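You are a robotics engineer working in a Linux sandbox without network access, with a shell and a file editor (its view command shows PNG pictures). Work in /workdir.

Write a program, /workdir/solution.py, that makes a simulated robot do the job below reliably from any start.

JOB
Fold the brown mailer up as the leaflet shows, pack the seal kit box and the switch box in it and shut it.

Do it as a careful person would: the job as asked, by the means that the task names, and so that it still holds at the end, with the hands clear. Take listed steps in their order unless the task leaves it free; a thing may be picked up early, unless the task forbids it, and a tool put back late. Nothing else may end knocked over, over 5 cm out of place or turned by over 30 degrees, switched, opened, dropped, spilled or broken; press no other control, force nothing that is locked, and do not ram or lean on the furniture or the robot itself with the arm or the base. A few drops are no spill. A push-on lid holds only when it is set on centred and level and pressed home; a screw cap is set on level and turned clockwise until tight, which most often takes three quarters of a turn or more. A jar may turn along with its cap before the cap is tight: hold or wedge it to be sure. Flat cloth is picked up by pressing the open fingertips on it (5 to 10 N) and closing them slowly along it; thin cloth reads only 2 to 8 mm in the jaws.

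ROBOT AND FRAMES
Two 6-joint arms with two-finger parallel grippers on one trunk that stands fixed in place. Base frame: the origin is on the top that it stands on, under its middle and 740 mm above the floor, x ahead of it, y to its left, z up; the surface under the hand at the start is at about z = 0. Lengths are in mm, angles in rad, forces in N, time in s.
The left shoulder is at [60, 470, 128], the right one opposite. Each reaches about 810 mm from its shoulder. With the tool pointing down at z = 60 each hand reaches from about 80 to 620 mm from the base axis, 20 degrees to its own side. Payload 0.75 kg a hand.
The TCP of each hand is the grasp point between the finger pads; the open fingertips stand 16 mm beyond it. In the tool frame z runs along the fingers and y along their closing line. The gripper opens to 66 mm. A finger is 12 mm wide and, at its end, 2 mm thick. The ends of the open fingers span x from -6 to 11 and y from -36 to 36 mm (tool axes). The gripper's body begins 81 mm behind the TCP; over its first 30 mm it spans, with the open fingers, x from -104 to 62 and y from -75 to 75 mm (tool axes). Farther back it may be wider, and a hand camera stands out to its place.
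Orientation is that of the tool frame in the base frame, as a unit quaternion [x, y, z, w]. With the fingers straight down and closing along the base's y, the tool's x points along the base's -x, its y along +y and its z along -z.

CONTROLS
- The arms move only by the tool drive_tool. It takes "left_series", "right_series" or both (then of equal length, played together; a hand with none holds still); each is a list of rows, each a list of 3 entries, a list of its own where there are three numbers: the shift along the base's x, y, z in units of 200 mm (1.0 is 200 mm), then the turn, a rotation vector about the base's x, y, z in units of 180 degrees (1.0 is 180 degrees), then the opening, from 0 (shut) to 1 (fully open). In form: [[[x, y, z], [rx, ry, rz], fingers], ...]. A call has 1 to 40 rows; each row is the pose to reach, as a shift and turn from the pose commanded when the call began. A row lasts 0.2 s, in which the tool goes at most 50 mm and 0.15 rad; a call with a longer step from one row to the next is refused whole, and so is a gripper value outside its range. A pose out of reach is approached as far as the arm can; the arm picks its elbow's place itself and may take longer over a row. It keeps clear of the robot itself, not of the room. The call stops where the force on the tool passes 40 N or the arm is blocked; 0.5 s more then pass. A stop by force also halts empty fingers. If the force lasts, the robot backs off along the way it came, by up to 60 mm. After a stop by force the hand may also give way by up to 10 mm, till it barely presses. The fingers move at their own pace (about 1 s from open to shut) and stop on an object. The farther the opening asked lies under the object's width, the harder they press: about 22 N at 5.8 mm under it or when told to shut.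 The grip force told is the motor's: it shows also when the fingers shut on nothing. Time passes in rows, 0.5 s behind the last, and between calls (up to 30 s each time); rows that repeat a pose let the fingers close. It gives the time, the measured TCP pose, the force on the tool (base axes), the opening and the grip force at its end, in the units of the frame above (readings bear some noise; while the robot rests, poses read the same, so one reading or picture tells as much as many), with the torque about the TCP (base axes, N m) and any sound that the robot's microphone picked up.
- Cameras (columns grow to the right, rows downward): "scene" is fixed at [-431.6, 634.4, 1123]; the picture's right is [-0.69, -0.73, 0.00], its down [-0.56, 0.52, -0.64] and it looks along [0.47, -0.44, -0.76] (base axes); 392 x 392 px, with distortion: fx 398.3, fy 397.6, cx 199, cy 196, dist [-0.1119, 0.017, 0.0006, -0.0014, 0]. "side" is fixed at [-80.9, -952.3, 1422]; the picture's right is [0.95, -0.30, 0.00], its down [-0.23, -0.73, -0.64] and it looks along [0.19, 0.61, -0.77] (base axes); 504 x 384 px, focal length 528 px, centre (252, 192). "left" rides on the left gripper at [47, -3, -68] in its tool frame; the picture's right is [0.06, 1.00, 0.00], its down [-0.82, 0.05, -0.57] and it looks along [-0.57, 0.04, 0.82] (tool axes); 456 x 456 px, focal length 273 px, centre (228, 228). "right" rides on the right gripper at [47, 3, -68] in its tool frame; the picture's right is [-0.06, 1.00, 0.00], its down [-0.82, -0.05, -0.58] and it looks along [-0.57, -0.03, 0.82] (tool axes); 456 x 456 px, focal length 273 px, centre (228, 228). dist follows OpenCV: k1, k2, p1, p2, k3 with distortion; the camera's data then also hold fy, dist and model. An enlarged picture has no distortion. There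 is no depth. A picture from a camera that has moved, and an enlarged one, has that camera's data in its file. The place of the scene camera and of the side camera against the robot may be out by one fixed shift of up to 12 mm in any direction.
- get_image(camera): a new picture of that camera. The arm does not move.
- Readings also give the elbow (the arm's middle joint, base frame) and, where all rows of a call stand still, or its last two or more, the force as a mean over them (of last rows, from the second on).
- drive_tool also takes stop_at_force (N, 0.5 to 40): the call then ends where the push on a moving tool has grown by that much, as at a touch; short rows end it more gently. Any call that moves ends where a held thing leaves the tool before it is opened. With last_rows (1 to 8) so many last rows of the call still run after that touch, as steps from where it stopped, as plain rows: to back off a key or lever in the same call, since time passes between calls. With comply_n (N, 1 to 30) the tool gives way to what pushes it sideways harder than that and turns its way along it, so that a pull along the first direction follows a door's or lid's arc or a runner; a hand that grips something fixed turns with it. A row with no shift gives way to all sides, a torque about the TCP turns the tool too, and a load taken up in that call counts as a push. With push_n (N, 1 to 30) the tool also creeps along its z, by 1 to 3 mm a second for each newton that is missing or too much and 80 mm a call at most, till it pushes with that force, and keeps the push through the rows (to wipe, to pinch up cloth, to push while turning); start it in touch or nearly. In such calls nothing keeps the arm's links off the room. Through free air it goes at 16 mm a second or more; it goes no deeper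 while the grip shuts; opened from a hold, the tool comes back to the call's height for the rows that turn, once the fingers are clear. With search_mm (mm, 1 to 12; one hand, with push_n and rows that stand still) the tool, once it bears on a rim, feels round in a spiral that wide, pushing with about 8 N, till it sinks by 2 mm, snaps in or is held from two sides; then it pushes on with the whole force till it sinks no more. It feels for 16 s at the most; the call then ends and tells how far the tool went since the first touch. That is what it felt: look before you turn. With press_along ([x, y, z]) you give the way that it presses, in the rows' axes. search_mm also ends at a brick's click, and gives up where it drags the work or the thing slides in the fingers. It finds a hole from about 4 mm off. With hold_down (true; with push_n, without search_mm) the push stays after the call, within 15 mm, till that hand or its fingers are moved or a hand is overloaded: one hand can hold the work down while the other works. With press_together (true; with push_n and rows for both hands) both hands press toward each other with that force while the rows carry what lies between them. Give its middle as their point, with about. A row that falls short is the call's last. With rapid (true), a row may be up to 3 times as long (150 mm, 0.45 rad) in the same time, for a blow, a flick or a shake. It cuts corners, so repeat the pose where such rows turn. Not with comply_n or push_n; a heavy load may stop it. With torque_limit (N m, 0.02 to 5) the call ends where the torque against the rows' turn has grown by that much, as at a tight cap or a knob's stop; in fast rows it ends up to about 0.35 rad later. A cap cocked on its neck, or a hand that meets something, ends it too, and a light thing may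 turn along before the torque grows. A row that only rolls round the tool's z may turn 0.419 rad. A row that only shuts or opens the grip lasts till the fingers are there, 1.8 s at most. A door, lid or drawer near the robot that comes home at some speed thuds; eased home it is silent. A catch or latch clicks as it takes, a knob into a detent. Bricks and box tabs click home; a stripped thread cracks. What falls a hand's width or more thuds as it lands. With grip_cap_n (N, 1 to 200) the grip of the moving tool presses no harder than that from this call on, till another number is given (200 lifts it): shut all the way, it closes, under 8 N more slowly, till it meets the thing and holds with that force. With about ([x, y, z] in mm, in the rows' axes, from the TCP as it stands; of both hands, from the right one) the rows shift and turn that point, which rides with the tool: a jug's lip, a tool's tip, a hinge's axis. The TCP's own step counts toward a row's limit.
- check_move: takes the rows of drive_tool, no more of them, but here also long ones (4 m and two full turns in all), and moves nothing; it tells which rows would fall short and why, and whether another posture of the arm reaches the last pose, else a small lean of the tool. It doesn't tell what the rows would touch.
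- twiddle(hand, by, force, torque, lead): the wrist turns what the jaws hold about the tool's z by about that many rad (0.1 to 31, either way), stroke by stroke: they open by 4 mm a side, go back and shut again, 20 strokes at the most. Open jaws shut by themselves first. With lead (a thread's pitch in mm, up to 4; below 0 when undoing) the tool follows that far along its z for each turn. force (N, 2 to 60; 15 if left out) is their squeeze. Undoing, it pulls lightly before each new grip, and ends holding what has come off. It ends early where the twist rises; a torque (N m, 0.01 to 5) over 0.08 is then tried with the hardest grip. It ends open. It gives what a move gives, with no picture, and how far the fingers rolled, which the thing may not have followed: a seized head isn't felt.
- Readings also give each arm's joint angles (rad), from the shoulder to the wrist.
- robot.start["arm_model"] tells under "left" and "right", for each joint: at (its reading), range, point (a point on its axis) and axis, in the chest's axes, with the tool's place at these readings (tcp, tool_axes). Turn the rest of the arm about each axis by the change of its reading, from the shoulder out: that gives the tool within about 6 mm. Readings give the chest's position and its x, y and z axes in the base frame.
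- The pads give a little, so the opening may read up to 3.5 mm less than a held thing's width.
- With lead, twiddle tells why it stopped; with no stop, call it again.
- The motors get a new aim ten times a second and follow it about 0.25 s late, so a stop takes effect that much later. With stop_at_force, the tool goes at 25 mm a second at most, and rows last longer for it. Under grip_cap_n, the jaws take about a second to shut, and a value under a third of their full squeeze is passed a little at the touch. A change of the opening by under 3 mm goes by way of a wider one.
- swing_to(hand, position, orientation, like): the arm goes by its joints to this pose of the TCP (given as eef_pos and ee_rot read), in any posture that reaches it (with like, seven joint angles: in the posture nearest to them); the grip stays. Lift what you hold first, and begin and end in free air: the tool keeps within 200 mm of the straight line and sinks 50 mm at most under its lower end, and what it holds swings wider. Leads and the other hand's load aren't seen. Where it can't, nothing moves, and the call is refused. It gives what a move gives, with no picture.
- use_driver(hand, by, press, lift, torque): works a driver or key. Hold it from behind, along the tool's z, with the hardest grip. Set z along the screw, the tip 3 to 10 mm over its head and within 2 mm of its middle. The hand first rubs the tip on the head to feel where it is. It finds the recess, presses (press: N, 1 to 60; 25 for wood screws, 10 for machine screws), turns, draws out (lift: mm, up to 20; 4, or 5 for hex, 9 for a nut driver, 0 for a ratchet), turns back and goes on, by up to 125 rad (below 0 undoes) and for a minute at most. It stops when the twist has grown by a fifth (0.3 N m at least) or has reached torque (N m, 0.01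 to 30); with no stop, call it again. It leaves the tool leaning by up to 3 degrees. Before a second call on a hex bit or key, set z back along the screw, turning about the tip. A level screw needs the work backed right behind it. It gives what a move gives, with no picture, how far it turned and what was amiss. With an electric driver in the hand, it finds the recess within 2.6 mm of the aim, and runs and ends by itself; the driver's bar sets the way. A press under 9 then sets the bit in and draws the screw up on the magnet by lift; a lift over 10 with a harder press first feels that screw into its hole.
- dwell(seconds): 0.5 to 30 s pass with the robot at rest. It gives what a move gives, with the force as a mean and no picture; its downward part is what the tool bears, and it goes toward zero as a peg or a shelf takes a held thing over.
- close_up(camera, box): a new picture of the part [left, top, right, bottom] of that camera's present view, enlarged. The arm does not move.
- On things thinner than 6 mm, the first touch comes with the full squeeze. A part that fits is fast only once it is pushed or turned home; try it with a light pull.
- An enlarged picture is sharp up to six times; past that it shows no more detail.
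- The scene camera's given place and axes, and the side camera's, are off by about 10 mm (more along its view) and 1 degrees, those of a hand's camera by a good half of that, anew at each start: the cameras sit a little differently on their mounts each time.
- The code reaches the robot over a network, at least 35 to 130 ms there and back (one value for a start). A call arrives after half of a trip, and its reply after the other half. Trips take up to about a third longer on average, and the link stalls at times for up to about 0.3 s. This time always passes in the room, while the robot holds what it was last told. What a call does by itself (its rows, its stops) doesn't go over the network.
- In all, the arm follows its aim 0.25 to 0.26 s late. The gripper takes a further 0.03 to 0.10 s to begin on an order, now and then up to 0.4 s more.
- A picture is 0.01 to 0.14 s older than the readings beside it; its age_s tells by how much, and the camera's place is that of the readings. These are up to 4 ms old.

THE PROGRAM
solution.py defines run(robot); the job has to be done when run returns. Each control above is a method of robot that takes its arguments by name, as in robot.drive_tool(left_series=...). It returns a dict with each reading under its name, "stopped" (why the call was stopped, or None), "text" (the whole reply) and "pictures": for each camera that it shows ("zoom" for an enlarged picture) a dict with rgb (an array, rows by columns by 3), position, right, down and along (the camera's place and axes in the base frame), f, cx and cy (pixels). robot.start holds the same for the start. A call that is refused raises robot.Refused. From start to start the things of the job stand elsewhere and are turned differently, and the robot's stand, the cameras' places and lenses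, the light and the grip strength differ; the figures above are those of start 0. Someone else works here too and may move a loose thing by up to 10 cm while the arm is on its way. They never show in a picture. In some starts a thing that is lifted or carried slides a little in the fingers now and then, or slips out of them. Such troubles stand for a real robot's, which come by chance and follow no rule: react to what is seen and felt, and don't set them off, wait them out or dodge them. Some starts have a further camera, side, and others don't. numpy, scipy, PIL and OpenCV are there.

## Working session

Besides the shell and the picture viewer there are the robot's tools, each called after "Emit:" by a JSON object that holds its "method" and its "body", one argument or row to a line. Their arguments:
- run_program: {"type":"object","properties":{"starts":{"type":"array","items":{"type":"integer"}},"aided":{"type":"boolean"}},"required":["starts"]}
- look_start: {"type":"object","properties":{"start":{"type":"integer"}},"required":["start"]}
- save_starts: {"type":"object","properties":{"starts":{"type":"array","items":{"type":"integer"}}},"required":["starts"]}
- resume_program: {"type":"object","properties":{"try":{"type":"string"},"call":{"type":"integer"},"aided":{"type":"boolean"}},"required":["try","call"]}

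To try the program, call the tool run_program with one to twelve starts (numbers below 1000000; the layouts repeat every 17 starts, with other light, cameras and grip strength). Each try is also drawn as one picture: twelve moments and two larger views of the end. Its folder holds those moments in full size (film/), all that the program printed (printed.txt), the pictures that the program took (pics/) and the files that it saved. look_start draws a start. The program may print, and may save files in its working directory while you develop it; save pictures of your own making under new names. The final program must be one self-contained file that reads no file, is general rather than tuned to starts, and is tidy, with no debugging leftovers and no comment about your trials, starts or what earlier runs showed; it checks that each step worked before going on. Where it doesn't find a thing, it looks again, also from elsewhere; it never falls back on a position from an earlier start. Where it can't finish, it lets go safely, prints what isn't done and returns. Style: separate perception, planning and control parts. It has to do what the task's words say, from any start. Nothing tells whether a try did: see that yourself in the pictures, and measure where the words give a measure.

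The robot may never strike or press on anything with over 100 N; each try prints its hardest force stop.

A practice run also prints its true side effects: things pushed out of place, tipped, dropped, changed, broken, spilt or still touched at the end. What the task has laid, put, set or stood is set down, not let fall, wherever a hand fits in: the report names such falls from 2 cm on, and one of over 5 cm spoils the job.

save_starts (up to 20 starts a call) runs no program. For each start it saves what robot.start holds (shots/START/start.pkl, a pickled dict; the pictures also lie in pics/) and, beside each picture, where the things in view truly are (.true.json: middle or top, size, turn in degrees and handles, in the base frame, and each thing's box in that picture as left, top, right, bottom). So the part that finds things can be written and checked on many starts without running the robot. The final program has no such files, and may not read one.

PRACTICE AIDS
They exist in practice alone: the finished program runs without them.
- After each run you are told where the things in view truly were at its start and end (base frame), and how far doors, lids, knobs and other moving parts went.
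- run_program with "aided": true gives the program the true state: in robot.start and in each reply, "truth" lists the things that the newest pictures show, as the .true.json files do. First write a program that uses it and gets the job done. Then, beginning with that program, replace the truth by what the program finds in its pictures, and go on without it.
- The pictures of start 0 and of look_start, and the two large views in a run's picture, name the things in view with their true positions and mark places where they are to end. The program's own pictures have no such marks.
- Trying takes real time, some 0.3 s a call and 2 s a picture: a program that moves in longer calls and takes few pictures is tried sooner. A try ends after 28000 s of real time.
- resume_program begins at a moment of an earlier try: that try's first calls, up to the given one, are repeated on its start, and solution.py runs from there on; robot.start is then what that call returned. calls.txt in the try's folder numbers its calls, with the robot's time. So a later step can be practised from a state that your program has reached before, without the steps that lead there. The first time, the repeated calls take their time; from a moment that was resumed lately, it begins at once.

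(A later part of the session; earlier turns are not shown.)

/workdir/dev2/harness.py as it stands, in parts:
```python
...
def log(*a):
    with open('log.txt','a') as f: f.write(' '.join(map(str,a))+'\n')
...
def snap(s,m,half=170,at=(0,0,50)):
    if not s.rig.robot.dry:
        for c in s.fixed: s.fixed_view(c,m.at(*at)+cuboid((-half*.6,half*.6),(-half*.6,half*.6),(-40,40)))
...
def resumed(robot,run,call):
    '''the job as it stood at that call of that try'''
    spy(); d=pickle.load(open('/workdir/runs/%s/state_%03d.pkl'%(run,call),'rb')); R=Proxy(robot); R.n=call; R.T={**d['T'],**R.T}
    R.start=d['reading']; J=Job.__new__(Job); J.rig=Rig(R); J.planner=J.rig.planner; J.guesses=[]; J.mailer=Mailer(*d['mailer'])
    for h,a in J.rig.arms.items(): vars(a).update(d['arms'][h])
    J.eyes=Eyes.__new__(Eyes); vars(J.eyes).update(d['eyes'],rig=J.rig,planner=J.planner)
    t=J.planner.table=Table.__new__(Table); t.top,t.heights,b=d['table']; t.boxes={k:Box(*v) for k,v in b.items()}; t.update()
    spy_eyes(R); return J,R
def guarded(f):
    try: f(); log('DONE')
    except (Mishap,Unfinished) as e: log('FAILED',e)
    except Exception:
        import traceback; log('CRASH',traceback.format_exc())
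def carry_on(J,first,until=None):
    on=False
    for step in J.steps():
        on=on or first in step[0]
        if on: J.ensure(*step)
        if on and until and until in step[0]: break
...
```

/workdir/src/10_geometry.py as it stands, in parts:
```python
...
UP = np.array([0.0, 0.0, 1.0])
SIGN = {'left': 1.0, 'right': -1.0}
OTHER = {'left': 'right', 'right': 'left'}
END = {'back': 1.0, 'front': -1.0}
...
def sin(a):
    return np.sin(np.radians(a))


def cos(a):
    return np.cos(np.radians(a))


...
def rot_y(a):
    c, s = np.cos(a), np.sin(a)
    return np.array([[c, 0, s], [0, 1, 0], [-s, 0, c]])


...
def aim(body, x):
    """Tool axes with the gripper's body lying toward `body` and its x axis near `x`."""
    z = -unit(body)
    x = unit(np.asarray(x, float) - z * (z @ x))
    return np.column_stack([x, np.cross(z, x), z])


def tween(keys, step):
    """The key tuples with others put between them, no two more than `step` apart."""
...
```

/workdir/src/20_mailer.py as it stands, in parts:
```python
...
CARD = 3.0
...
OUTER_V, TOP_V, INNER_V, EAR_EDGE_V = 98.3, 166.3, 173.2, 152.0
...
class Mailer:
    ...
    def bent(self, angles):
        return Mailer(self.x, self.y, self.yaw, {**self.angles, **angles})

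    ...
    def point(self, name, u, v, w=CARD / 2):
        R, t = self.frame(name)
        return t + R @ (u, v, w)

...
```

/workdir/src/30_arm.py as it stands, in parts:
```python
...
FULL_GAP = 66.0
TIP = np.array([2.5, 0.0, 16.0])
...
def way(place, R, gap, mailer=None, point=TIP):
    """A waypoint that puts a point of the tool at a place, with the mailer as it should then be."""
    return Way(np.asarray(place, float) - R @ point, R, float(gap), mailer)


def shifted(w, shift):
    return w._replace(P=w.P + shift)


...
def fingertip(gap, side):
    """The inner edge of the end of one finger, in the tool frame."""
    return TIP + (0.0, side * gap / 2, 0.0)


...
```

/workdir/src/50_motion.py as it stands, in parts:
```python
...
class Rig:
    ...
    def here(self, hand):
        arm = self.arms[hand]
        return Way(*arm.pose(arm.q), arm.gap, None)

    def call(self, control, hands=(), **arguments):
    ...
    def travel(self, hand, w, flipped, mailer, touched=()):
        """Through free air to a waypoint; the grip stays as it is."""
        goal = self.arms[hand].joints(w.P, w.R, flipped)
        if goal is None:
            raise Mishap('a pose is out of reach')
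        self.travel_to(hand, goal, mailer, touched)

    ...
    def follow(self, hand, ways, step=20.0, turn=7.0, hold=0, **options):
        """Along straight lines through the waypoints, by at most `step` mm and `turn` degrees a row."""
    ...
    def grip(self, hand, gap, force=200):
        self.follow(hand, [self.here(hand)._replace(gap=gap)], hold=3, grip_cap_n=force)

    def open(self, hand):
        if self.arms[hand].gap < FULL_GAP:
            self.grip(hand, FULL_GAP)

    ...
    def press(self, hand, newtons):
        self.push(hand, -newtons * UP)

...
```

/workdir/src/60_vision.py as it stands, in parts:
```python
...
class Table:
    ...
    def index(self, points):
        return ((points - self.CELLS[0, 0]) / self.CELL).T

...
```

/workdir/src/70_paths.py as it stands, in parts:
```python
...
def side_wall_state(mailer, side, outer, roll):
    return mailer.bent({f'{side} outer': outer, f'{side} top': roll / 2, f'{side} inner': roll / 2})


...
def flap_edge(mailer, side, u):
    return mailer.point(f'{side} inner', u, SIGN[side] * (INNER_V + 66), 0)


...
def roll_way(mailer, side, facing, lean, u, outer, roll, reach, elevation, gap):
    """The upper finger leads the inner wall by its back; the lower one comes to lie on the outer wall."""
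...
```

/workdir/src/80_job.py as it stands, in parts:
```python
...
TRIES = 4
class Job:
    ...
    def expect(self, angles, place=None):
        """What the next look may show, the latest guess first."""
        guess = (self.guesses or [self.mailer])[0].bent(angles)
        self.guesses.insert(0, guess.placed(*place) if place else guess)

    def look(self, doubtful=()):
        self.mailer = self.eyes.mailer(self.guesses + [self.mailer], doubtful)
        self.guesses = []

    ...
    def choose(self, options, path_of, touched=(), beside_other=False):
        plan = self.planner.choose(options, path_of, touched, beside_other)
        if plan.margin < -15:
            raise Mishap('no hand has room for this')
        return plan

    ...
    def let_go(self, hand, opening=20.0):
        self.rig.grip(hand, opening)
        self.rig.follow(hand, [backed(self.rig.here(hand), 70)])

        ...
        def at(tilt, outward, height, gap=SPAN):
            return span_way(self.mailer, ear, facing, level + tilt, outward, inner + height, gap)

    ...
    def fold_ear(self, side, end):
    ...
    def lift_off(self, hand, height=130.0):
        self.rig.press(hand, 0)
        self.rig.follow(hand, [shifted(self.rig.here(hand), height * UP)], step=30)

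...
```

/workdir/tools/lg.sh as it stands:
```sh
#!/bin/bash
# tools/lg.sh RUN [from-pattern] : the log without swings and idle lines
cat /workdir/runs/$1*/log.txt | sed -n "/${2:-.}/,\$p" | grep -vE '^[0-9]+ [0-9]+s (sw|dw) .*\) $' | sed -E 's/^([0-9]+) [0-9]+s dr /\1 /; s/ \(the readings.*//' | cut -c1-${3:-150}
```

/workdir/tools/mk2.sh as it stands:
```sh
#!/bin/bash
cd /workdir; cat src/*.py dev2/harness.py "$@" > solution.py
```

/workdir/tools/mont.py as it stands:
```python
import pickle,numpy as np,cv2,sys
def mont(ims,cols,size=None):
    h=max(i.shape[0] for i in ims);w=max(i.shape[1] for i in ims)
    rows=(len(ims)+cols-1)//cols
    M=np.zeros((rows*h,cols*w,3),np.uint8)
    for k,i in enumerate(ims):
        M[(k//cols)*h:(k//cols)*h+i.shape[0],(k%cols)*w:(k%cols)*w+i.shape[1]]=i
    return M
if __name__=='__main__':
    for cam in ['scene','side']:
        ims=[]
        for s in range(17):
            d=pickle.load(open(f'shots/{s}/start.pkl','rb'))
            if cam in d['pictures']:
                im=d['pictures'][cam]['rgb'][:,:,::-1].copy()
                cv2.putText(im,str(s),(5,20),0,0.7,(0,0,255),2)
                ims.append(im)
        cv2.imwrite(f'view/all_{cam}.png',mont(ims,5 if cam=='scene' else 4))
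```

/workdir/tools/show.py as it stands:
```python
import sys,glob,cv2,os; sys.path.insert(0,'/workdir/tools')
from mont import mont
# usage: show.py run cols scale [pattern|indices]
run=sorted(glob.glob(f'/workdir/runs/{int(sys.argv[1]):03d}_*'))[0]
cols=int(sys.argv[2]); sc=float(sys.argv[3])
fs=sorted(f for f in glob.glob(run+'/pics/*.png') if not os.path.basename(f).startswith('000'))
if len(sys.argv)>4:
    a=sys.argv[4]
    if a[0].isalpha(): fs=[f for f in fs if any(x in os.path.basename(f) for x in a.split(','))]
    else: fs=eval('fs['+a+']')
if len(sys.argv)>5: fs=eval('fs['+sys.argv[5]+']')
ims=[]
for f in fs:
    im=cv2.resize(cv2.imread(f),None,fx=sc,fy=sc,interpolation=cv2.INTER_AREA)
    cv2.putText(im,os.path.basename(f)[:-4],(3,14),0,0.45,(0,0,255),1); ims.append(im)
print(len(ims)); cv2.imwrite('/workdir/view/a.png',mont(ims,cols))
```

View /workdir/view/a.png

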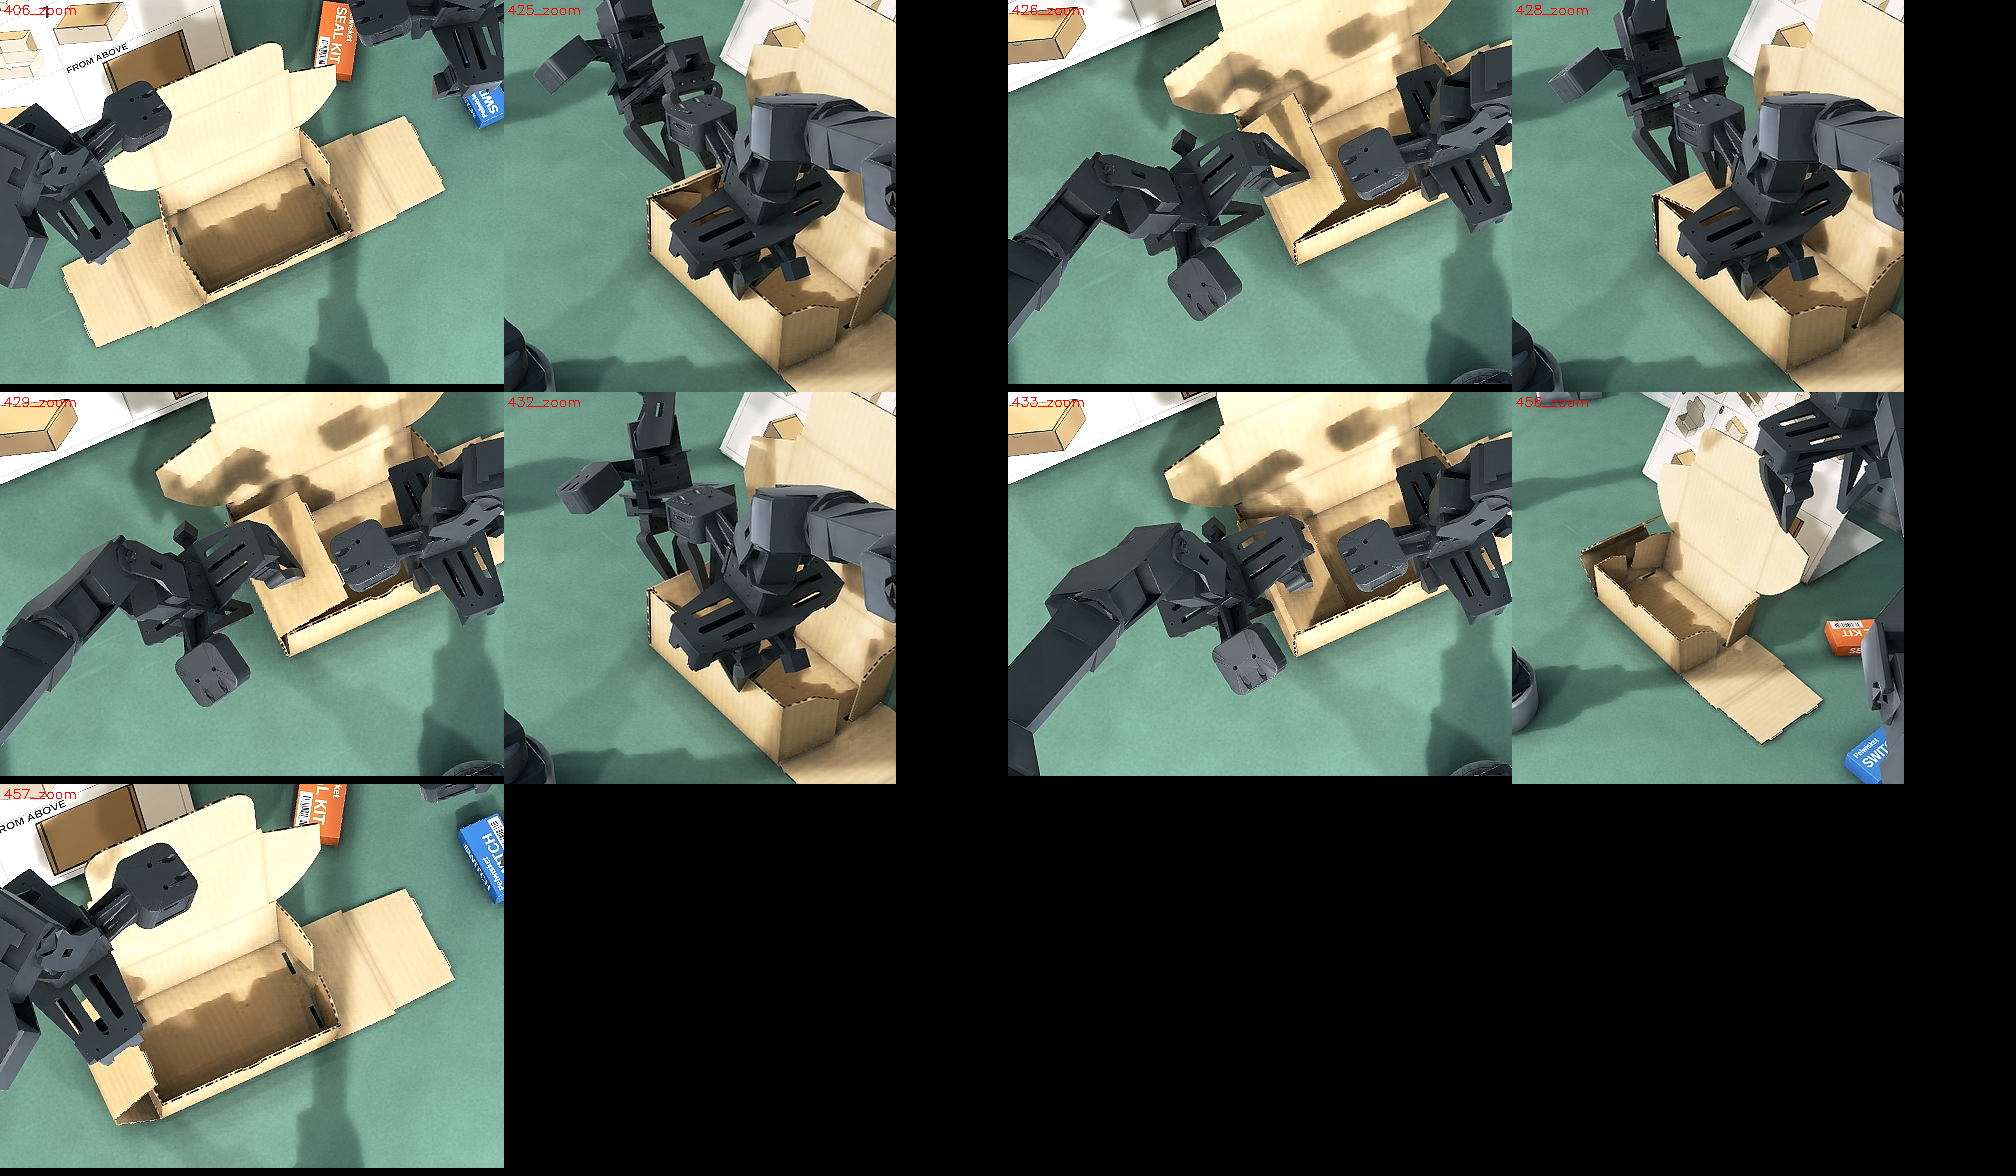

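```bash
cd /workdir && cat dev2/x3.py && cat > dev2/x6.py <<'E'
def run(robot):
    global V,TRIES; TRIES=1
    V=dict(fk=[(88,90),(88,135)])
    J,R=resumed(robot,'035_start4',352)
    def f():
        J.look()
        w=J.rig.wait
        J.rig.wait=lambda s:w(150)
        J.fold_ear('right','front')
        J.eyes.snap(J.mailer)
        for k in range(4):
            w(30); J.eyes.snap(J.mailer); J.rig.call('dwell',seconds=.5); log({k:v['now'] for k,v in R.T.items() if 'ear' in k or k.endswith('t wall') or k=='back wall'})
    guarded(f)
E
tools/mk2.sh dev2/x6.py; tools/lg.sh 035_start4 'folding the right front' 200 | head -30
```

```text
def run(robot):
    global V,TRIES; TRIES=2
    V=dict(bk=[(78,35),(80,130)],fk=[(88,70),(88,143)],hold='B'); log(V)
    staged(robot,until='rolling the right')
#### folding the right front ear in at call 328
  plan ('right', Grasp(panel='right front ear', point=(-111.5, -125.0), slant=(-165.00000000000003), facing=1.0))  4 {'front': 6, 'joints': 8} 0.7s
  plan ('left', 90.0)  22 {} 0.0s
329 l e6/1 F[ 1 -1 0] g0.2/22 M(280,-7,-1) 
331 l e2/0 F[ 0 1 12] g0.2/22 M(280,-7,-1) 
332 l e2/0 F[ 1 -1 18] g0.2/22 M(280,-7,-1) 
334 r e2/0 F[0 1 2] g29.8/0 M(280,-7,-1) 
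335 r e2/0 F[-2 0 7] g1.9/28 M(280,-7,-1) 
336 r e19/34 F[-2 -5 0] g1.9/28 M(280,-7,-1) fr=88 rfe=109
337 r e1/0 F[-2 -5 -1] g1.9/28 M(280,-7,-1) rfe=143
339 r e1/0 F[4 5 1] g1.9/28 M(280,-7,-1) fr=82 rfe=82
340 r e1/1 F[ 2 5 -1] g19.8/0 M(280,-7,-1) 
341 r e2/0 F[-1 -1 -2] g19.8/0 M(280,-7,-1) 
342 l e1/0 F[ 0 0 -2] g0.2/22 M(280,-5,-0) 
343 l e4/0 F[ 0 1 -3] g65.6/0 M(280,-5,-0) 
347 r e7/1 F[ 0 -1 -2] g65.7/0 M(280,-5,-0) 
  look M(283,-0,0) ba=78 fr=82 lbe=76 lfe=85 rbe=76 rfe=84 ri=-2 | d(3.5,5.0,0.8)  share 0.89 0.8s
#### lifting the left flap at call 352
  plan ('left', -1)  24 {} 0.0s
  plan ('right', -90.0)  22 {} 0.0s
353 r e5/1 F[-1 0 -3] g0.1/15 M(280,-5,-0) 
355 r e2/0 F[-1 0 9] g0.1/15 M(280,-5,-0) 
356 r e3/0 F[ 1 -1 21] g0.1/15 M(280,-5,-0) 
357 l e7/1 F[-1 0 -2] g39.6/0 M(280,-5,-0) 
359 l e1/0 F[0 1 7] g39.6/0 M(280,-5,-0) 
360 l e4/0 F[-4 12 12] g40.4/2 M(280,-5,-0) 
361 l e1/0 F[-1 12 -3] g41.8/6 M(280,-5,-0) 
362 l e1/0 F[ 1 10 -1] g41.4/5 M(279,-6,-0) lt=8 li=9
363 l e5/1 F[ 0 1 -3] g39.6/0 M(279,-6,-0) lt=-0 li=-0
364 l e3/0 F[-3 4 -1] g39.6/0 M(279,-6,-0) 
```

Emit:
{"method": "resume_program", "body": {
  "try": "035_start4",
  "call": 352,
  "aided": true
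}}

```text
start 4: the program ran to its end; ended at 951 s after 41 calls; force stops 0; side effects: none; picture: runs/040_start4/film.png
truly, at the start (base frame, mm): brown mailer middle [162.0, 155.0, 2.0], turned -86.0 degrees; seal kit box middle [463.0, -213.0, 10.0], turned 146.0 degrees; brown mailer inside top [166.0, 155.0, 3.0], turned -86.0 degrees; switch box middle [209.0, -170.0, 11.0], turned -57.0 degrees; brown mailer lid middle [351.0, 169.0, 2.0], turned to -0.0 degrees (shut 90.0, open 0.0); brown mailer tuck flap middle [441.0, 176.0, 2.0], turned to -0.0 degrees (shut 90.0, open 0.0); brown mailer right lid wing middle [360.0, 57.0, 2.0], turned to 0.0 degrees (shut 90.0, open 0.0); mailer leaflet middle [592.0, 127.0, 133.0], turned -91.0 degrees; brown mailer left lid wing middle [343.0, 281.0, 2.0], turned to 0.0 degrees (shut 90.0, open 0.0); brown mailer back wall middle [257.0, 162.0, 2.0], turned to -0.0 degrees (shut 90.0, open 0.0); brown mailer right back ear middle [265.0, 40.0, 2.0], turned to 0.0 degrees (shut 90.0, open 0.0); brown mailer left back ear middle [247.0, 284.0, 2.0], turned to 0.0 degrees (shut 90.0, open 0.0); brown mailer right inner wall middle [177.0, -51.0, 2.0], turned to 0.0 degrees (shut 90.0, open 0.0); brown mailer right wall top middle [175.0, -15.0, 2.0], turned to 0.0 degrees (shut 90.0, open 0.0); brown mailer right outer wall middle [172.0, 23.0, 2.0], turned to 0.0 degrees (shut 90.0, open 0.0); brown mailer left outer wall middle [152.0, 287.0, 2.0], turned to 0.0 degrees (shut 90.0, open 0.0)
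truly, at the end (base frame, mm): brown mailer middle [280.0, -5.0, 2.0], turned -90.0 degrees; seal kit box middle [463.0, -213.0, 10.0], turned 146.0 degrees; brown mailer inside top [284.0, -5.0, 3.0], turned -90.0 degrees; switch box middle [319.0, -346.0, 11.0], turned 0.0 degrees; brown mailer right front ear middle [241.0, -104.0, 38.0], turned to 81.4 degrees (shut 90.0, open 0.0); brown mailer right lid wing middle [369.0, -118.0, 127.0], turned to 0.2 degrees (shut 90.0, open 0.0); brown mailer left lid wing middle [370.0, 107.0, 127.0], turned to 0.1 degrees (shut 90.0, open 0.0); brown mailer right back ear middle [322.0, -106.0, 39.0], turned to 77.2 degrees (shut 90.0, open 0.0); brown mailer right outer wall middle [280.0, -138.0, 2.0], turned to 0.2 degrees (shut 90.0, open 0.0); brown mailer lid middle [369.0, -5.0, 127.0], turned to -0.1 degrees (shut 90.0, open 0.0); brown mailer left inner wall middle [281.0, 202.0, 2.0], turned to 0.1 degrees (shut 90.0, open 0.0); brown mailer left back ear middle [323.0, 96.0, 39.0], turned to 77.3 degrees (shut 90.0, open 0.0); brown mailer left wall top middle [281.0, 165.0, 2.0], turned to -0.2 degrees (shut 90.0, open 0.0); brown mailer left front ear middle [241.0, 94.0, 38.0], turned to 81.5 degrees (shut 90.0, open 0.0); brown mailer front wall middle [214.0, -5.0, 35.0], turned to 82.0 degrees (shut 90.0, open 0.0); brown mailer right wall top middle [280.0, -175.0, 2.0], turned to 0.0 degrees (shut 90.0, open 0.0)
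truly, parts that move: brown mailer lid turns from 90 (shut) to 0 (open) degrees: -0 at the start, -0.1 to -0 on the way, -0.1 at the end; brown mailer tuck flap turns from 90 (shut) to 0 (open) degrees: -0 at the start, -0 to -0 on the way, -0 at the end; brown mailer right lid wing turns from 90 (shut) to 0 (open) degrees: 0 at the start, 0 to 0.3 on the way, 0.2 at the end; brown mailer left lid wing turns from 90 (shut) to 0 (open) degrees: 0 at the start, 0 to 0.1 on the way, 0.1 at the end; brown mailer back wall turns from 90 (shut) to 0 (open) degrees: -0 at the start, -0 to 77.7 on the way, 77.7 at the end; brown mailer right back ear turns from 90 (shut) to 0 (open) degrees: 0 at the start, 0 to 77.3 on the way, 77.2 at the end; brown mailer left back ear turns from 90 (shut) to 0 (open) degrees: 0 at the start, 0 to 77.5 on the way, 77.3 at the end; brown mailer right inner wall turns from 90 (shut) to 0 (open) degrees: 0 at the start, 0 to 0.2 on the way, 0.2 at the end
```

```bash
cd /workdir && tail -22 runs/040_start4/log.txt | sed 's/right/r/g;s/left/l/g' | cut -c1-210
```

```text
367 692s dw M(280,-6,-0) 
368 723s dw M(280,-6,-0) 
369 754s dw M(280,-6,-0) 
370 784s dw M(280,-6,-0) 
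371 815s dw M(280,-6,-0) 
372 818s dr r e1/0 F[ 3 6 -1] g1.8/28 M(281,-6,-0) fr=82 rfe=82 tilt0 z4
373 819s dr r e1/1 F[2 4 0] g19.8/0 M(281,-6,-0) 
374 821s dr r e2/0 F[ 0 0 -3] g19.8/0 M(280,-6,-0) 
375 823s dr l e1/0 F[ 0 0 -2] g0.4/20 M(280,-5,-0) 
378 854s dw M(280,-5,-0) 
381 855s dw M(280,-5,-0) 
{'back wall': 77.7, 'r back ear': 77.2, 'l back ear': 77.3, 'l front ear': 81.5, 'front wall': 82.0, 'r front ear': 81.4}
382 886s dw M(280,-5,-0) 
385 887s dw M(280,-5,-0) 
{'back wall': 77.7, 'r back ear': 77.2, 'l back ear': 77.3, 'l front ear': 81.5, 'front wall': 82.0, 'r front ear': 81.4}
386 918s dw M(280,-5,-0) 
389 919s dw M(280,-5,-0) 
{'back wall': 77.7, 'r back ear': 77.2, 'l back ear': 77.3, 'l front ear': 81.5, 'front wall': 82.0, 'r front ear': 81.4}
390 950s dw M(280,-5,-0) 
393 951s dw M(280,-5,-0) 
{'back wall': 77.7, 'r back ear': 77.2, 'l back ear': 77.3, 'l front ear': 81.5, 'front wall': 82.0, 'r front ear': 81.4}
DONE
```

```bash
cd /workdir && cat > dev2/x5.py <<'E'
ROLL_UP = [(20, 10, 56, 38, 0), (32, 14, 56, 34, 0), (46, 22, 56, 30, 0), (62, 36, 56, 31, 0)]
ROLL_OVER = [ROLL_UP[-1], (74, 55, 56, 37, 30), (80, 72, 52, 45, 66), (84, 90, 42, 53, 66), (87, 108, 42, 58, 58), (90, 125, 42, 62, 46)]
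ROLL_DOWN = [ROLL_OVER[-1], (90, 150, 45, 73, 35), (90, 165, 47, 79, 24), (90, 180, 48, 82, 13)]
def brace_way(mailer, side, facing, elevation, gap, lift=0.0):
    """The flanks of the open fingers lie on the top corners of both ears of one side."""
    s = SIGN[side]
    corners = [mailer.point(f'{side} {end} ear', 126.5 * e, 128 * s) for end, e in END.items()]
    R = mailer.axes @ aim((0, s * cos(elevation), sin(elevation)), facing * UP)
    return way(np.mean(corners, 0) + lift * UP, R, gap, mailer, TIP + (-15.2 * facing, 0, -30))
def brace(self, hand):
    rig = self.rig
    upright = self.mailer.bent({'back': 91, 'front': 91})
    def path(hand, facing, elevation):
        return [brace_way(self.mailer, hand, facing, elevation, FULL_GAP, lift) for lift in (60, 8, 0)] + [brace_way(upright, hand, facing, elevation, 40)]
    plan = self.choose(product([hand], (1, -1), (24, 30, 36)), path, [f'{hand} {end} ear' for end in END])
    ways = path(*plan.option)
    rig.open(hand)
    rig.travel(hand, ways[0], plan.flipped, self.mailer)
    rig.follow(hand, ways[1:3], step=12)
    rig.press(hand, 8)
    rig.follow(hand, ways[2:3])
    self.eyes.snap(self.mailer, 150, (0, 100 * SIGN[hand], 50))
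    a, b = ways[2:]
    for k in (1,2,3,4):
        rig.follow(hand, [a._replace(P=a.P+(b.P-a.P)*k/4, gap=a.gap+(b.gap-a.gap)*k/4)], grip_cap_n=200)
    self.eyes.snap(self.mailer, 150, (0, 100 * SIGN[hand], 50))
    return upright
Job.brace = brace
def roll_wall(self, side):
    rig, inner, holder = self.rig, f'{side} inner', OTHER[side]
    mailer = self.brace(holder)
    outward = mailer.axes[:, 1] * SIGN[side]
    def path(hand, facing, lean, u, keys=ROLL_UP + ROLL_OVER[1:] + ROLL_DOWN[1:], step=70):
        return [roll_way(mailer, side, facing, lean, u, *key) for key in tween(keys, step)]
    touched = [f'{side} {part}' for part in ('inner', 'top', 'outer', 'back ear', 'front ear')]
    plan = self.choose(product([side], (1, -1), (-4, -8), (-26, -18)), path, touched, True)
    ways, edge = path(*plan.option, ROLL_UP, 5), flap_edge(mailer, side, plan.option[3])
    under = way((*edge[:2], max(edge[2] - 14, 5)), ways[0].R, 0)
    rig.grip(side, 0)
    rig.travel(side, shifted(under, 30 * outward + 50 * UP), plan.flipped, mailer)
    rig.follow(side, [shifted(under, 18 * outward + 3 * UP), shifted(under, 6 * outward), shifted(under, -7 * outward)], step=8)
    rig.follow(side, ways, step=10)
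    snap = lambda: self.eyes.snap(self.mailer, 150, (0, 100 * SIGN[side], 50))
    for k in range(len(ROLL_OVER) - 1):
        rig.follow(side, path(*plan.option, ROLL_OVER[k:k + 2], 5))
        if k in (2, 4): snap()
    self.expect({f'{side} outer': 90, f'{side} top': 90, inner: 90, 'back': 88, 'front': 88,
                 f'{side} back ear': 90, f'{side} front ear': 90})
    for k in range(len(ROLL_DOWN) - 1):
        rig.follow(side, path(*plan.option, ROLL_DOWN[k:k + 2], 5))
    snap()
    for force in (6, 14, 200):
        rig.grip(side, 0, force)
    rig.press(side, 15); rig.follow(side, [shifted(rig.here(side), -3*UP)]); rig.press(side, 0)
    snap()
    self.let_go(side, 26)
    self.lift_off(holder, 60)
Job.roll_wall = roll_wall
def run(robot):
    global V,TRIES; TRIES=1
    J,R=resumed(robot,'035_start4',352)
    def f():
        J.look(); carry_on(J,'lifting the left flap','rolling the left')
    guarded(f)
E
tools/mk2.sh dev2/x5.py
```

```text
(no output)
```

Emit:
{"method": "resume_program", "body": {
  "try": "035_start4",
  "call": 352,
  "aided": true
}}

```text
start 4: the program ran to its end; ended at 769 s after 88 calls; force stops 0; side effects: none; picture: runs/041_start4/film.png
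truly, at the start (base frame, mm): brown mailer middle [162.0, 155.0, 2.0], turned -86.0 degrees; seal kit box middle [463.0, -213.0, 10.0], turned 146.0 degrees; brown mailer inside top [166.0, 155.0, 3.0], turned -86.0 degrees; switch box middle [209.0, -170.0, 11.0], turned -57.0 degrees; brown mailer lid middle [351.0, 169.0, 2.0], turned to -0.0 degrees (shut 90.0, open 0.0); brown mailer tuck flap middle [441.0, 176.0, 2.0], turned to -0.0 degrees (shut 90.0, open 0.0); brown mailer right lid wing middle [360.0, 57.0, 2.0], turned to 0.0 degrees (shut 90.0, open 0.0); mailer leaflet middle [592.0, 127.0, 133.0], turned -91.0 degrees; brown mailer left lid wing middle [343.0, 281.0, 2.0], turned to 0.0 degrees (shut 90.0, open 0.0); brown mailer back wall middle [257.0, 162.0, 2.0], turned to -0.0 degrees (shut 90.0, open 0.0); brown mailer right back ear middle [265.0, 40.0, 2.0], turned to 0.0 degrees (shut 90.0, open 0.0); brown mailer left back ear middle [247.0, 284.0, 2.0], turned to 0.0 degrees (shut 90.0, open 0.0); brown mailer right inner wall middle [177.0, -51.0, 2.0], turned to 0.0 degrees (shut 90.0, open 0.0); brown mailer right wall top middle [175.0, -15.0, 2.0], turned to 0.0 degrees (shut 90.0, open 0.0); brown mailer right outer wall middle [172.0, 23.0, 2.0], turned to 0.0 degrees (shut 90.0, open 0.0); brown mailer left outer wall middle [152.0, 287.0, 2.0], turned to 0.0 degrees (shut 90.0, open 0.0)
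truly, at the end (base frame, mm): brown mailer middle [279.0, -13.0, 2.0], turned -91.0 degrees; seal kit box middle [463.0, -213.0, 10.0], turned 146.0 degrees; brown mailer inside top [283.0, -13.0, 3.0], turned -91.0 degrees; switch box middle [319.0, -346.0, 11.0], turned 0.0 degrees; brown mailer tuck flap middle [374.0, -14.0, 217.0], turned to -0.0 degrees (shut 90.0, open 0.0); brown mailer left lid wing middle [361.0, 99.0, 129.0], turned to 0.1 degrees (shut 90.0, open 0.0); brown mailer right lid wing middle [359.0, -126.0, 128.0], turned to -1.1 degrees (shut 90.0, open 0.0); brown mailer left inner wall middle [280.0, 98.0, 80.0], turned to 37.6 degrees (shut 90.0, open 0.0); brown mailer lid middle [360.0, -13.0, 128.0], turned to -0.9 degrees (shut 90.0, open 0.0); brown mailer left wall top middle [280.0, 127.0, 58.0], turned to 57.4 degrees (shut 90.0, open 0.0); brown mailer left front ear middle [243.0, 85.0, 36.0], turned to 85.6 degrees (shut 90.0, open 0.0); brown mailer left back ear middle [319.0, 87.0, 38.0], turned to 80.3 degrees (shut 90.0, open 0.0); brown mailer left outer wall middle [280.0, 107.0, 28.0], turned to 51.0 degrees (shut 90.0, open 0.0); brown mailer right front ear middle [239.0, -117.0, 36.0], turned to 69.4 degrees (shut 90.0, open 0.0); brown mailer right back ear middle [318.0, -116.0, 38.0], turned to 73.7 degrees (shut 90.0, open 0.0); brown mailer right inner wall middle [277.0, -219.0, 2.0], turned to 0.1 degrees (shut 90.0, open 0.0)
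truly, parts that move: brown mailer lid turns from 90 (shut) to 0 (open) degrees: -0 at the start, -1.7 to -0 on the way, -0.9 at the end; brown mailer tuck flap turns from 90 (shut) to 0 (open) degrees: -0 at the start, -0 to -0 on the way, -0 at the end; brown mailer right lid wing turns from 90 (shut) to 0 (open) degrees: 0 at the start, -4.6 to 0.3 on the way, -1.1 at the end; brown mailer left lid wing turns from 90 (shut) to 0 (open) degrees: 0 at the start, 0 to 0.1 on the way, 0.1 at the end; brown mailer back wall turns from 90 (shut) to 0 (open) degrees: -0 at the start, -0 to 86.5 on the way, 81.7 at the end; brown mailer right back ear turns from 90 (shut) to 0 (open) degrees: 0 at the start, 0 to 79 on the way, 73.7 at the end; brown mailer left back ear turns from 90 (shut) to 0 (open) degrees: 0 at the start, 0 to 90 on the way, 80.3 at the end; brown mailer right inner wall turns from 90 (shut) to 0 (open) degrees: 0 at the start, 0 to 0.1 on the way, 0.1 at the end
```

```bash
cd /workdir && tools/lg.sh 041 'rolling' 200; python tools/show.py 41 4 1 zoom '4:16'
```

```text
#### rolling the left wall at call 387
  plan ('right', -1, 24)  -3 {'right wing': -2} 0.1s
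389 r e1/0 F[1 0 2] g65.4/0 M(278,-7,-1) 
390 r e5/1 F[ 1 -1 10] g65.2/0 M(278,-7,-1) 
393 r e4/1 F[1 0 8] g58.8/0 M(278,-7,-1) ba=80 fr=84
394 r e3/1 F[2 0 8] g52.4/0 M(278,-7,-1) ba=83 fr=86 rw=-1
395 r e2/1 F[1 0 7] g46.5/0 M(278,-7,-1) ba=84 rw=-3
396 r e2/1 F[3 1 8] g40.2/0 M(278,-7,-1) 
  plan ('left', 1, -4, -26) flip -0 {'joints': 2, 'left wing': 10, 'lid': 11, 'shoulder': 11, 'front': 14} 0.3s
399 l e2/1 F[-2 3 -2] g0.0/19 M(278,-7,-1) 
403 l e0/0 F[-2 2 2] g0.0/19 M(278,-7,-1) 
404 l e13/0 F[-3 4 1] g0.0/20 M(278,-7,-1) lfe=88 lo=68 lt=6 li=5
405 l e1/0 F[-2 4 0] g0.0/20 M(278,-7,-1) lo=73
406 l e2/0 F[-1 4 2] g30.7/0 M(277,-7,-1) lbe=90 lfe=90 lo=90 lt=11 li=10
407 l e4/1 F[-2 3 3] g66.0/0 M(277,-7,-1) lt=38 li=13
408 l e5/1 F[-2 4 2] g66.0/0 M(277,-7,-1) lo=88 lt=65
411 l e4/0 F[-2 2 1] g58.0/0 M(277,-7,-0) lt=88 li=10
412 l e4/1 F[-3 4 2] g46.3/1 M(278,-10,-0) lo=90 lt=99 li=20 rbe=79 rfe=86
415 l e4/0 F[-1 1 2] g35.2/1 M(278,-11,-0) li=49
416 l e7/1 F[-2 0 4] g25.0/2 M(278,-11,-0) li=61
417 l e13/2 F[-1 -3 5] g21.0/24 M(278,-10,-1) li=64 rfe=84
420 l e14/2 F[ 0 -3 6] g21.6/7 M(278,-10,-0) 
421 l e13/2 F[ 0 -3 5] g21.2/14 M(278,-10,-1) 
422 l e13/2 F[-1 -2 6] g20.6/27 M(278,-10,-1) 
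423 l e15/2 F[ 1 -8 26] g20.4/27 M(278,-10,-1) 
426 l e9/1 F[-2 0 -3] g26.1/1 M(277,-6,-0) rw=-1 rbe=75 rfe=77
427 l e1/0 F[ 0 1 -3] g26.0/2 M(278,11,-1) lo=82 lt=71 li=45 rfe=58 ro=6 tilt6 z12
428 r e2/0 F[-1 0 -3] g40.4/0 M(279,-12,-1) ba=83 fr=85 lbe=82 lfe=86 lo=52 lt=58 li=38 rfe=69
429 l e2/0 F[ 0 -1 -4] g65.6/0 M(279,-13,-1) lo=57
430 756s sw l e2/0 F[ 0 -1 -2] g65.6/0 M(279,-13,-1) lbe=80 lo=51 lt=57
431 759s sw l e3/0 F[ 0 0 -3] g65.6/0 M(279,-13,-1) ro=0
435 r e6/1 F[ 1 0 -2] g66.0/0 M(279,-13,-1) 
  look M(283,-8,0) ba=82 li=-2 fr=85 lbe=87 lfe=89 lo=53 lt=6 li=91 rbe=74 rfe=83 ri=-2 | d(4.4,5.0,0.8) lbe=87/80 lt=6/57 li=91/38 rfe=83/69 share 0.84 1.2s
FAILED rolling the left wall
12
```

View /workdir/view/a.png

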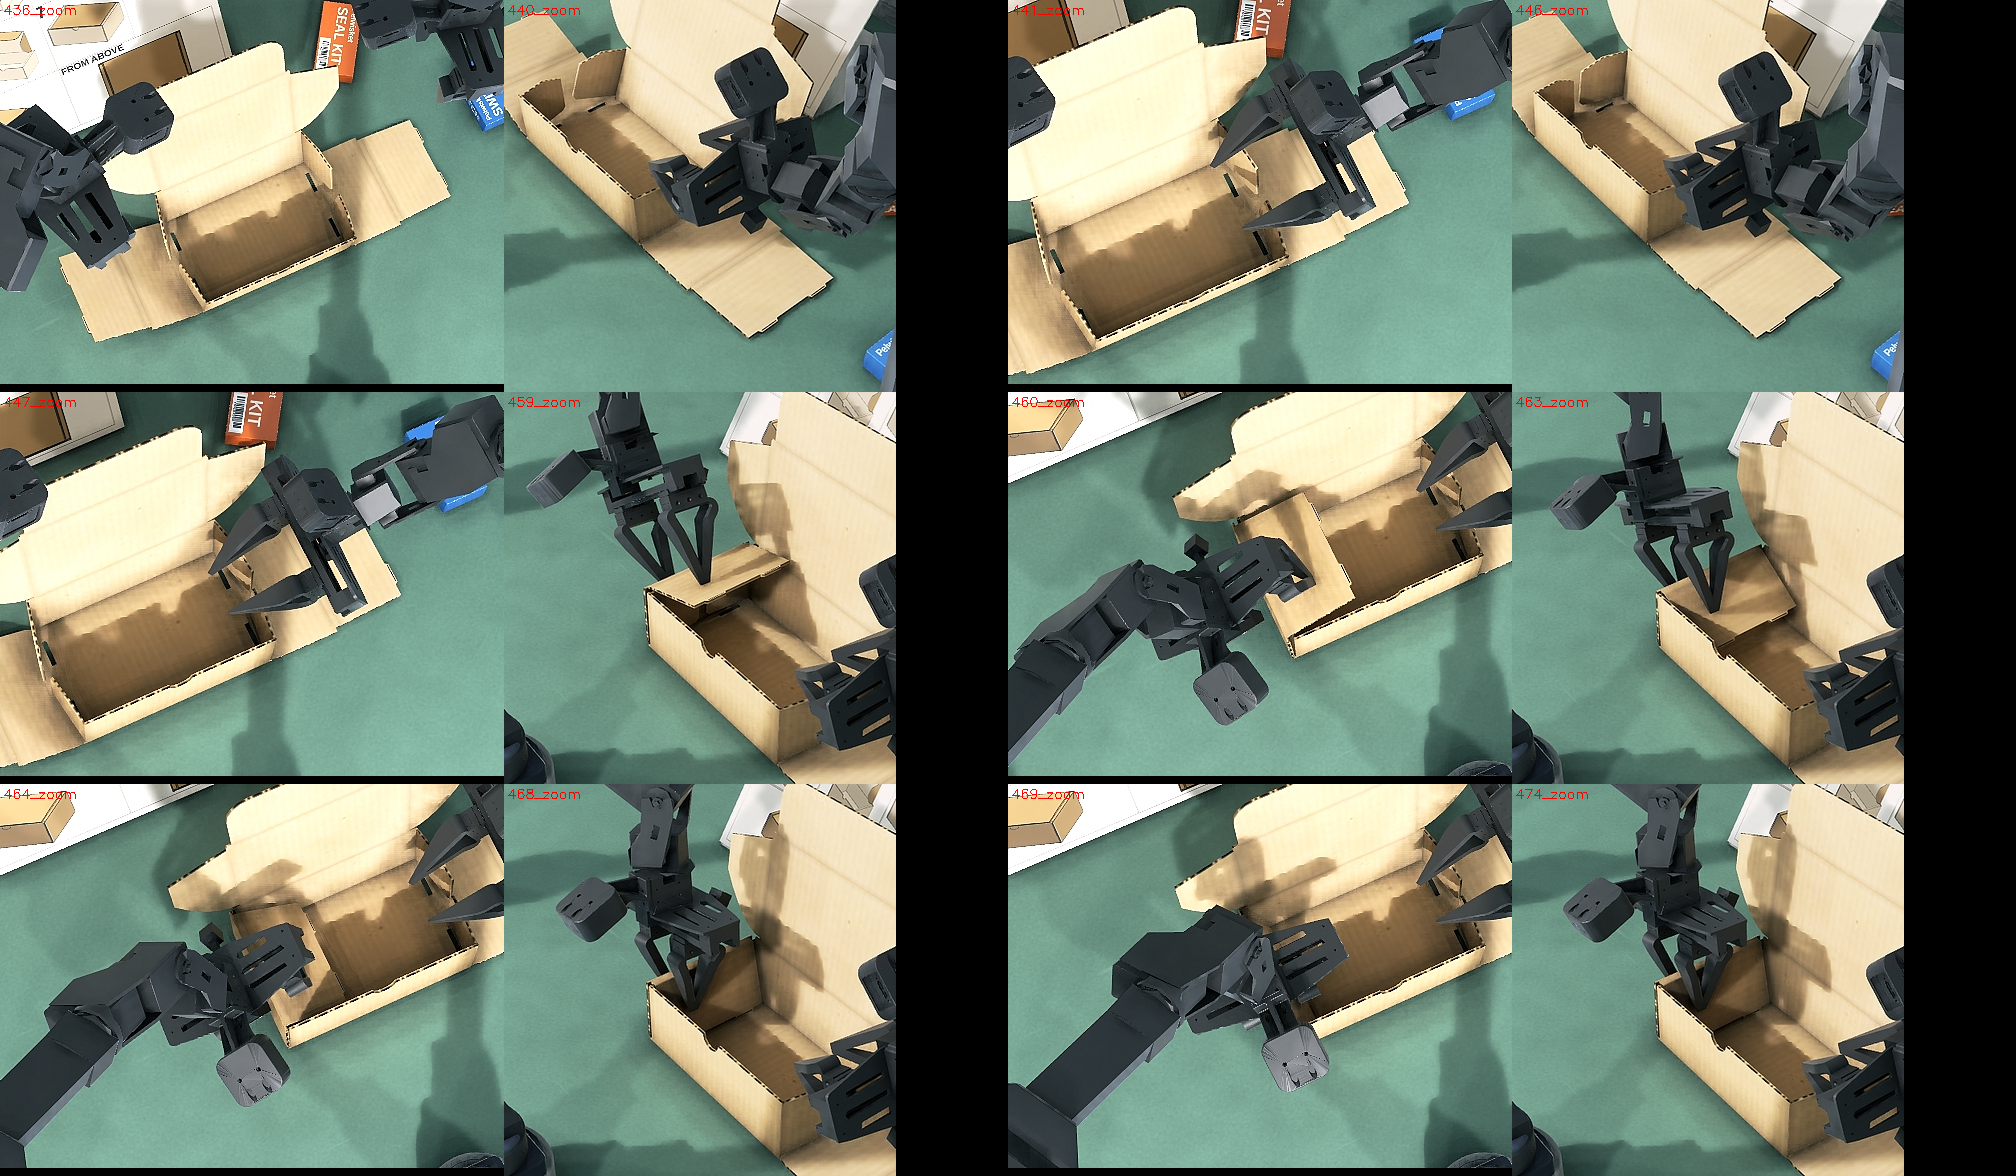

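```bash
cd /workdir && python - <<'E'
s=open('dev2/x5.py').read()
a=s.index('ROLL_OVER ='); b=s.index('def brace(self')
s=s[:a]+'''ROLL_OVER = [ROLL_UP[-1], (74, 55, 56, 37, 30), (80, 72, 52, 45, 66), (86, 90, 43, 53, 66)]
ROLL_DOWN = [(90, 53, 38), (108, 59, 41), (125, 68, 43), (145, 81, 45), (162, 92, 45)]
def clamp_way(mailer, side, facing, lean, u, elevation, depth, gap):
    """The outer fingertip lies on the upright outer wall, at a depth under its top."""
    s = SIGN[side]
    R = aim((0, s * cos(elevation), sin(elevation)), (facing, 0, 0)) @ rot_y(np.radians(lean))
    return way(mailer.at(u, s * (OUTER_V + CARD / 2), 69.5 - depth), mailer.axes @ R, gap, mailer, fingertip(gap, -s * facing))
def roll_down_way(mailer, side, facing, lean, u, roll, elevation, depth):
    gap = min(FULL_GAP, (CARD / 2 + depth * sin(roll) - 8.4 * cos(roll)) / sin(roll - elevation))
    return clamp_way(side_wall_state(mailer, side, 90, roll), side, facing, lean, u, elevation, depth, gap)
def brace_way(mailer, side, facing, slope, gap, lift=0.0):
    """The flanks of the open fingers lie on the top corners of both ears of one side."""
    s = SIGN[side]
    corners = [mailer.point(f'{side} {end} ear', 126.5 * e, 128 * s) for end, e in END.items()]
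    flank = np.array([0, -s * sin(slope), cos(slope)])
    along = np.array([-sin(8), s * cos(slope) * cos(8), sin(slope) * cos(8)])
    R = mailer.axes @ aim(along * cos(17) + flank * sin(17), facing * flank)
    return way(np.mean(corners, 0) + lift * UP, R, gap, mailer, TIP + (-12.7 * facing, 0, -22))
'''+s[b:]
s=s.replace("(1, -1), (24, 30, 36))","(1, -1), (4, 8, 12))").replace("brace_way(upright, hand, facing, elevation, 40)","brace_way(upright, hand, facing, elevation, 42)")
a=s.index('    def path(hand, facing, lean, u'); b=s.index('Job.roll_wall')
s=s[:a]+'''    def leading(facing, lean, u, keys, step):
        return [roll_way(mailer, side, facing, lean, u, *key) for key in tween(keys, step)]
    def closing(facing, lean, u, keys, step):
        return [roll_down_way(mailer, side, facing, lean, u, *key) for key in tween(keys, step)]
    def path(hand, *grip):
        return leading(*grip, ROLL_UP + ROLL_OVER[1:], 70) + closing(*grip, ROLL_DOWN, 70)
    touched = [f'{side} {part}' for part in ('inner', 'top', 'outer', 'back ear', 'front ear')]
    plan = self.choose(product([side], (1, -1), (-12, -8, -4, 4, 8), (-26, -18)), path, touched, True)
    grip = plan.option[1:]
    ways, edge = leading(*grip, ROLL_UP, 5), flap_edge(mailer, side, plan.option[3])
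    under = way((*edge[:2], max(edge[2] - 14, 5)), ways[0].R, 0)
    rig.grip(side, 0)
    rig.travel(side, shifted(under, 30 * outward + 50 * UP), plan.flipped, mailer)
    rig.follow(side, [shifted(under, 18 * outward + 3 * UP), shifted(under, 6 * outward), shifted(under, -7 * outward)], step=8)
    rig.follow(side, ways, step=10)
    snap = lambda: self.eyes.snap(self.mailer, 150, (0, 100 * SIGN[side], 50))
    rig.follow(side, leading(*grip, ROLL_OVER, 5))
    self.expect({f'{side} outer': 90, f'{side} top': 90, inner: 90, 'back': 88, 'front': 88,
                 f'{side} back ear': 90, f'{side} front ear': 90})
    for k in range(len(ROLL_DOWN) - 1):
        rig.follow(side, closing(*grip, ROLL_DOWN[k:k + 2], 5))
    rig.grip(side, 0)
    snap()
    for e in (89, 86, 83, 80, 84, 88):
        rig.follow(side, [clamp_way(mailer, side, *grip, e, 45, rig.gap(side))._replace(gap=0)], hold=1)
    rig.press(side, 15); rig.follow(side, [shifted(rig.here(side), -3*UP)]); rig.press(side, 0)
    snap()
    self.let_go(side, 30)
    self.lift_off(holder, 60)
'''+s[b:]
open('dev2/x5.py','w').write(s)
E
tools/mk2.sh dev2/x5.py; cat tools/dry2.py | head -60
```

```text
# offline kinematic dry run: python tools/dry2.py START [call numbers to draw]
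import sys; exec(open('/workdir/tools/layouts.py').read().split("if __name__")[0]); _truth=truth; _mont=mont
exec(open('/workdir/solution.py').read())
S=int(sys.argv[1]); os.environ['DRY']=str(S); os.makedirs('/tmp/dry',exist_ok=True); os.chdir('/tmp/dry'); open('log.txt','w').close()
class Fake:
    class Refused(Exception): pass
    def __init__(s):
        s.start=pickle.load(open(f'/workdir/shots/{S}/start.pkl','rb')); s.start['truth']=[dict(t) for t in _truth(S).values()]; s.start['dry']=True
        s.q={h:np.array(s.start[h+'_joint angles'])[[0,1,3,4,5,6]] for h in SIGN}; s.gap={h:66. for h in SIGN}; s.t=0; s.frames={}
    def reply(s):
        r=dict(s.start); r.update(stopped=None,text='',time=s.t); r['truth']=[]
        for h in SIGN: q=s.q[h]; r[h+'_joint angles']=[q[0],q[1],0,*q[2:]]; r[h+'_finger_gap']=max(s.gap[h],47 if getattr(s,'cap',0)==15 else 2.2)
        J=getattr(s,'job',None)
        if J: s.frames[J.rig.robot.n]=({h:(*a.pose(a.q),a.gap,linkage(h,a.q)[2]) for h,a in J.rig.arms.items()},LAST[0] or J.mailer)
        return r
    def solve(s,h,P,R,ref):
        c=[q for q in (solve_joints(h,P,R,f) for f in (0,1)) if q is not None]
        if not c: log('  UNREACHABLE',h,P); return ref
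        q=min(c,key=lambda q:np.abs(q-ref).sum())
        if min((q-JOINT_LOW).min(),(JOINT_HIGH-q).min())<0: log('  LIMIT',h,q)
        return q
    def swing_to(s,hand,position,orientation,like): s.t+=2; s.q[hand]=s.solve(hand,np.array(position),Rotation.from_quat(orientation).as_matrix(),np.array(like)[[0,1,3,4,5,6]]); return s.reply()
    def drive_tool(s,**kw):
        s.cap=kw.get('grip_cap_n',getattr(s,'cap',0))
        for h in SIGN:
            if h+'_series' not in kw: continue
            P,R=linkage(h,s.q[h])[:2]; s.t+=.6+.2*len(kw[h+'_series'])
            for d,r,g in kw[h+'_series']:
                q=s.solve(h,P+200*np.array(d),rotation(np.pi*np.array(r))@R,s.q[h])
                if np.abs(q-s.q[h]).max()>.6: log('  JUMP',h,s.q[h],q)
                s.q[h]=q; s.gap[h]=66*g
        return s.reply()
    def dwell(s,seconds): s.t+=seconds; return s.reply()
LAST=[None]; _f=Rig.follow
def _follow(s,hand,ways,*a,**k): LAST[0]=ways[-1].mailer or LAST[0]; _f(s,hand,ways,*a,**k)
Rig.follow=_follow
def draw(fr,tag):
    H,m=fr; c=m.at(0,0,0); ims=[]
    for ax in ([[0,-1,0],[-1,0,0]],[[1,0,0],[0,0,-1]],[[0,-1,0],[0,0,-1]]):
        ax=np.array(ax,float); im=np.full((260 if ax[1,2] else 330,420,3),255,np.uint8); o=np.array([210,245 if ax[1,2] else 170])
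        px=lambda P:np.round(((np.array(P)-c)@m.axes)@ax.T*.7+o).astype(np.int32)
        for n,t in PANELS.items(): cv2.polylines(im,[px([m.point(n,*p) for p in t.outline])],True,(0,110,200),1,cv2.LINE_AA)
        for h,(P,R,gap,pts) in H.items():
            col=(200,0,0) if h=='left' else (0,140,0)
            for V in HAND_PARTS+[finger_corners(gap,1),finger_corners(gap,-1)]: cv2.polylines(im,[cv2.convexHull(px(P+V@R.T))],True,col,1,cv2.LINE_AA)
            cv2.polylines(im,[px([pts[0],pts[2],pts[3]])],False,col,2)
        ims.append(im)
    im=np.vstack(ims); cv2.putText(im,tag,(5,20),0,.6,(0,0,0),2); return im
R_=Fake()
try: run(R_)
finally: sys.stdout.write(''.join(l[:170].rstrip()+'\n' for l in open('log.txt') if not l[0].isdigit() or 'MISHAP' in l)[:7000]+'time %d\n'%R_.t)
if len(sys.argv)>2: cv2.imwrite('/workdir/view/a.png',_mont([draw(R_.frames[int(i)],i) for i in sys.argv[2].split(',')],4))
```

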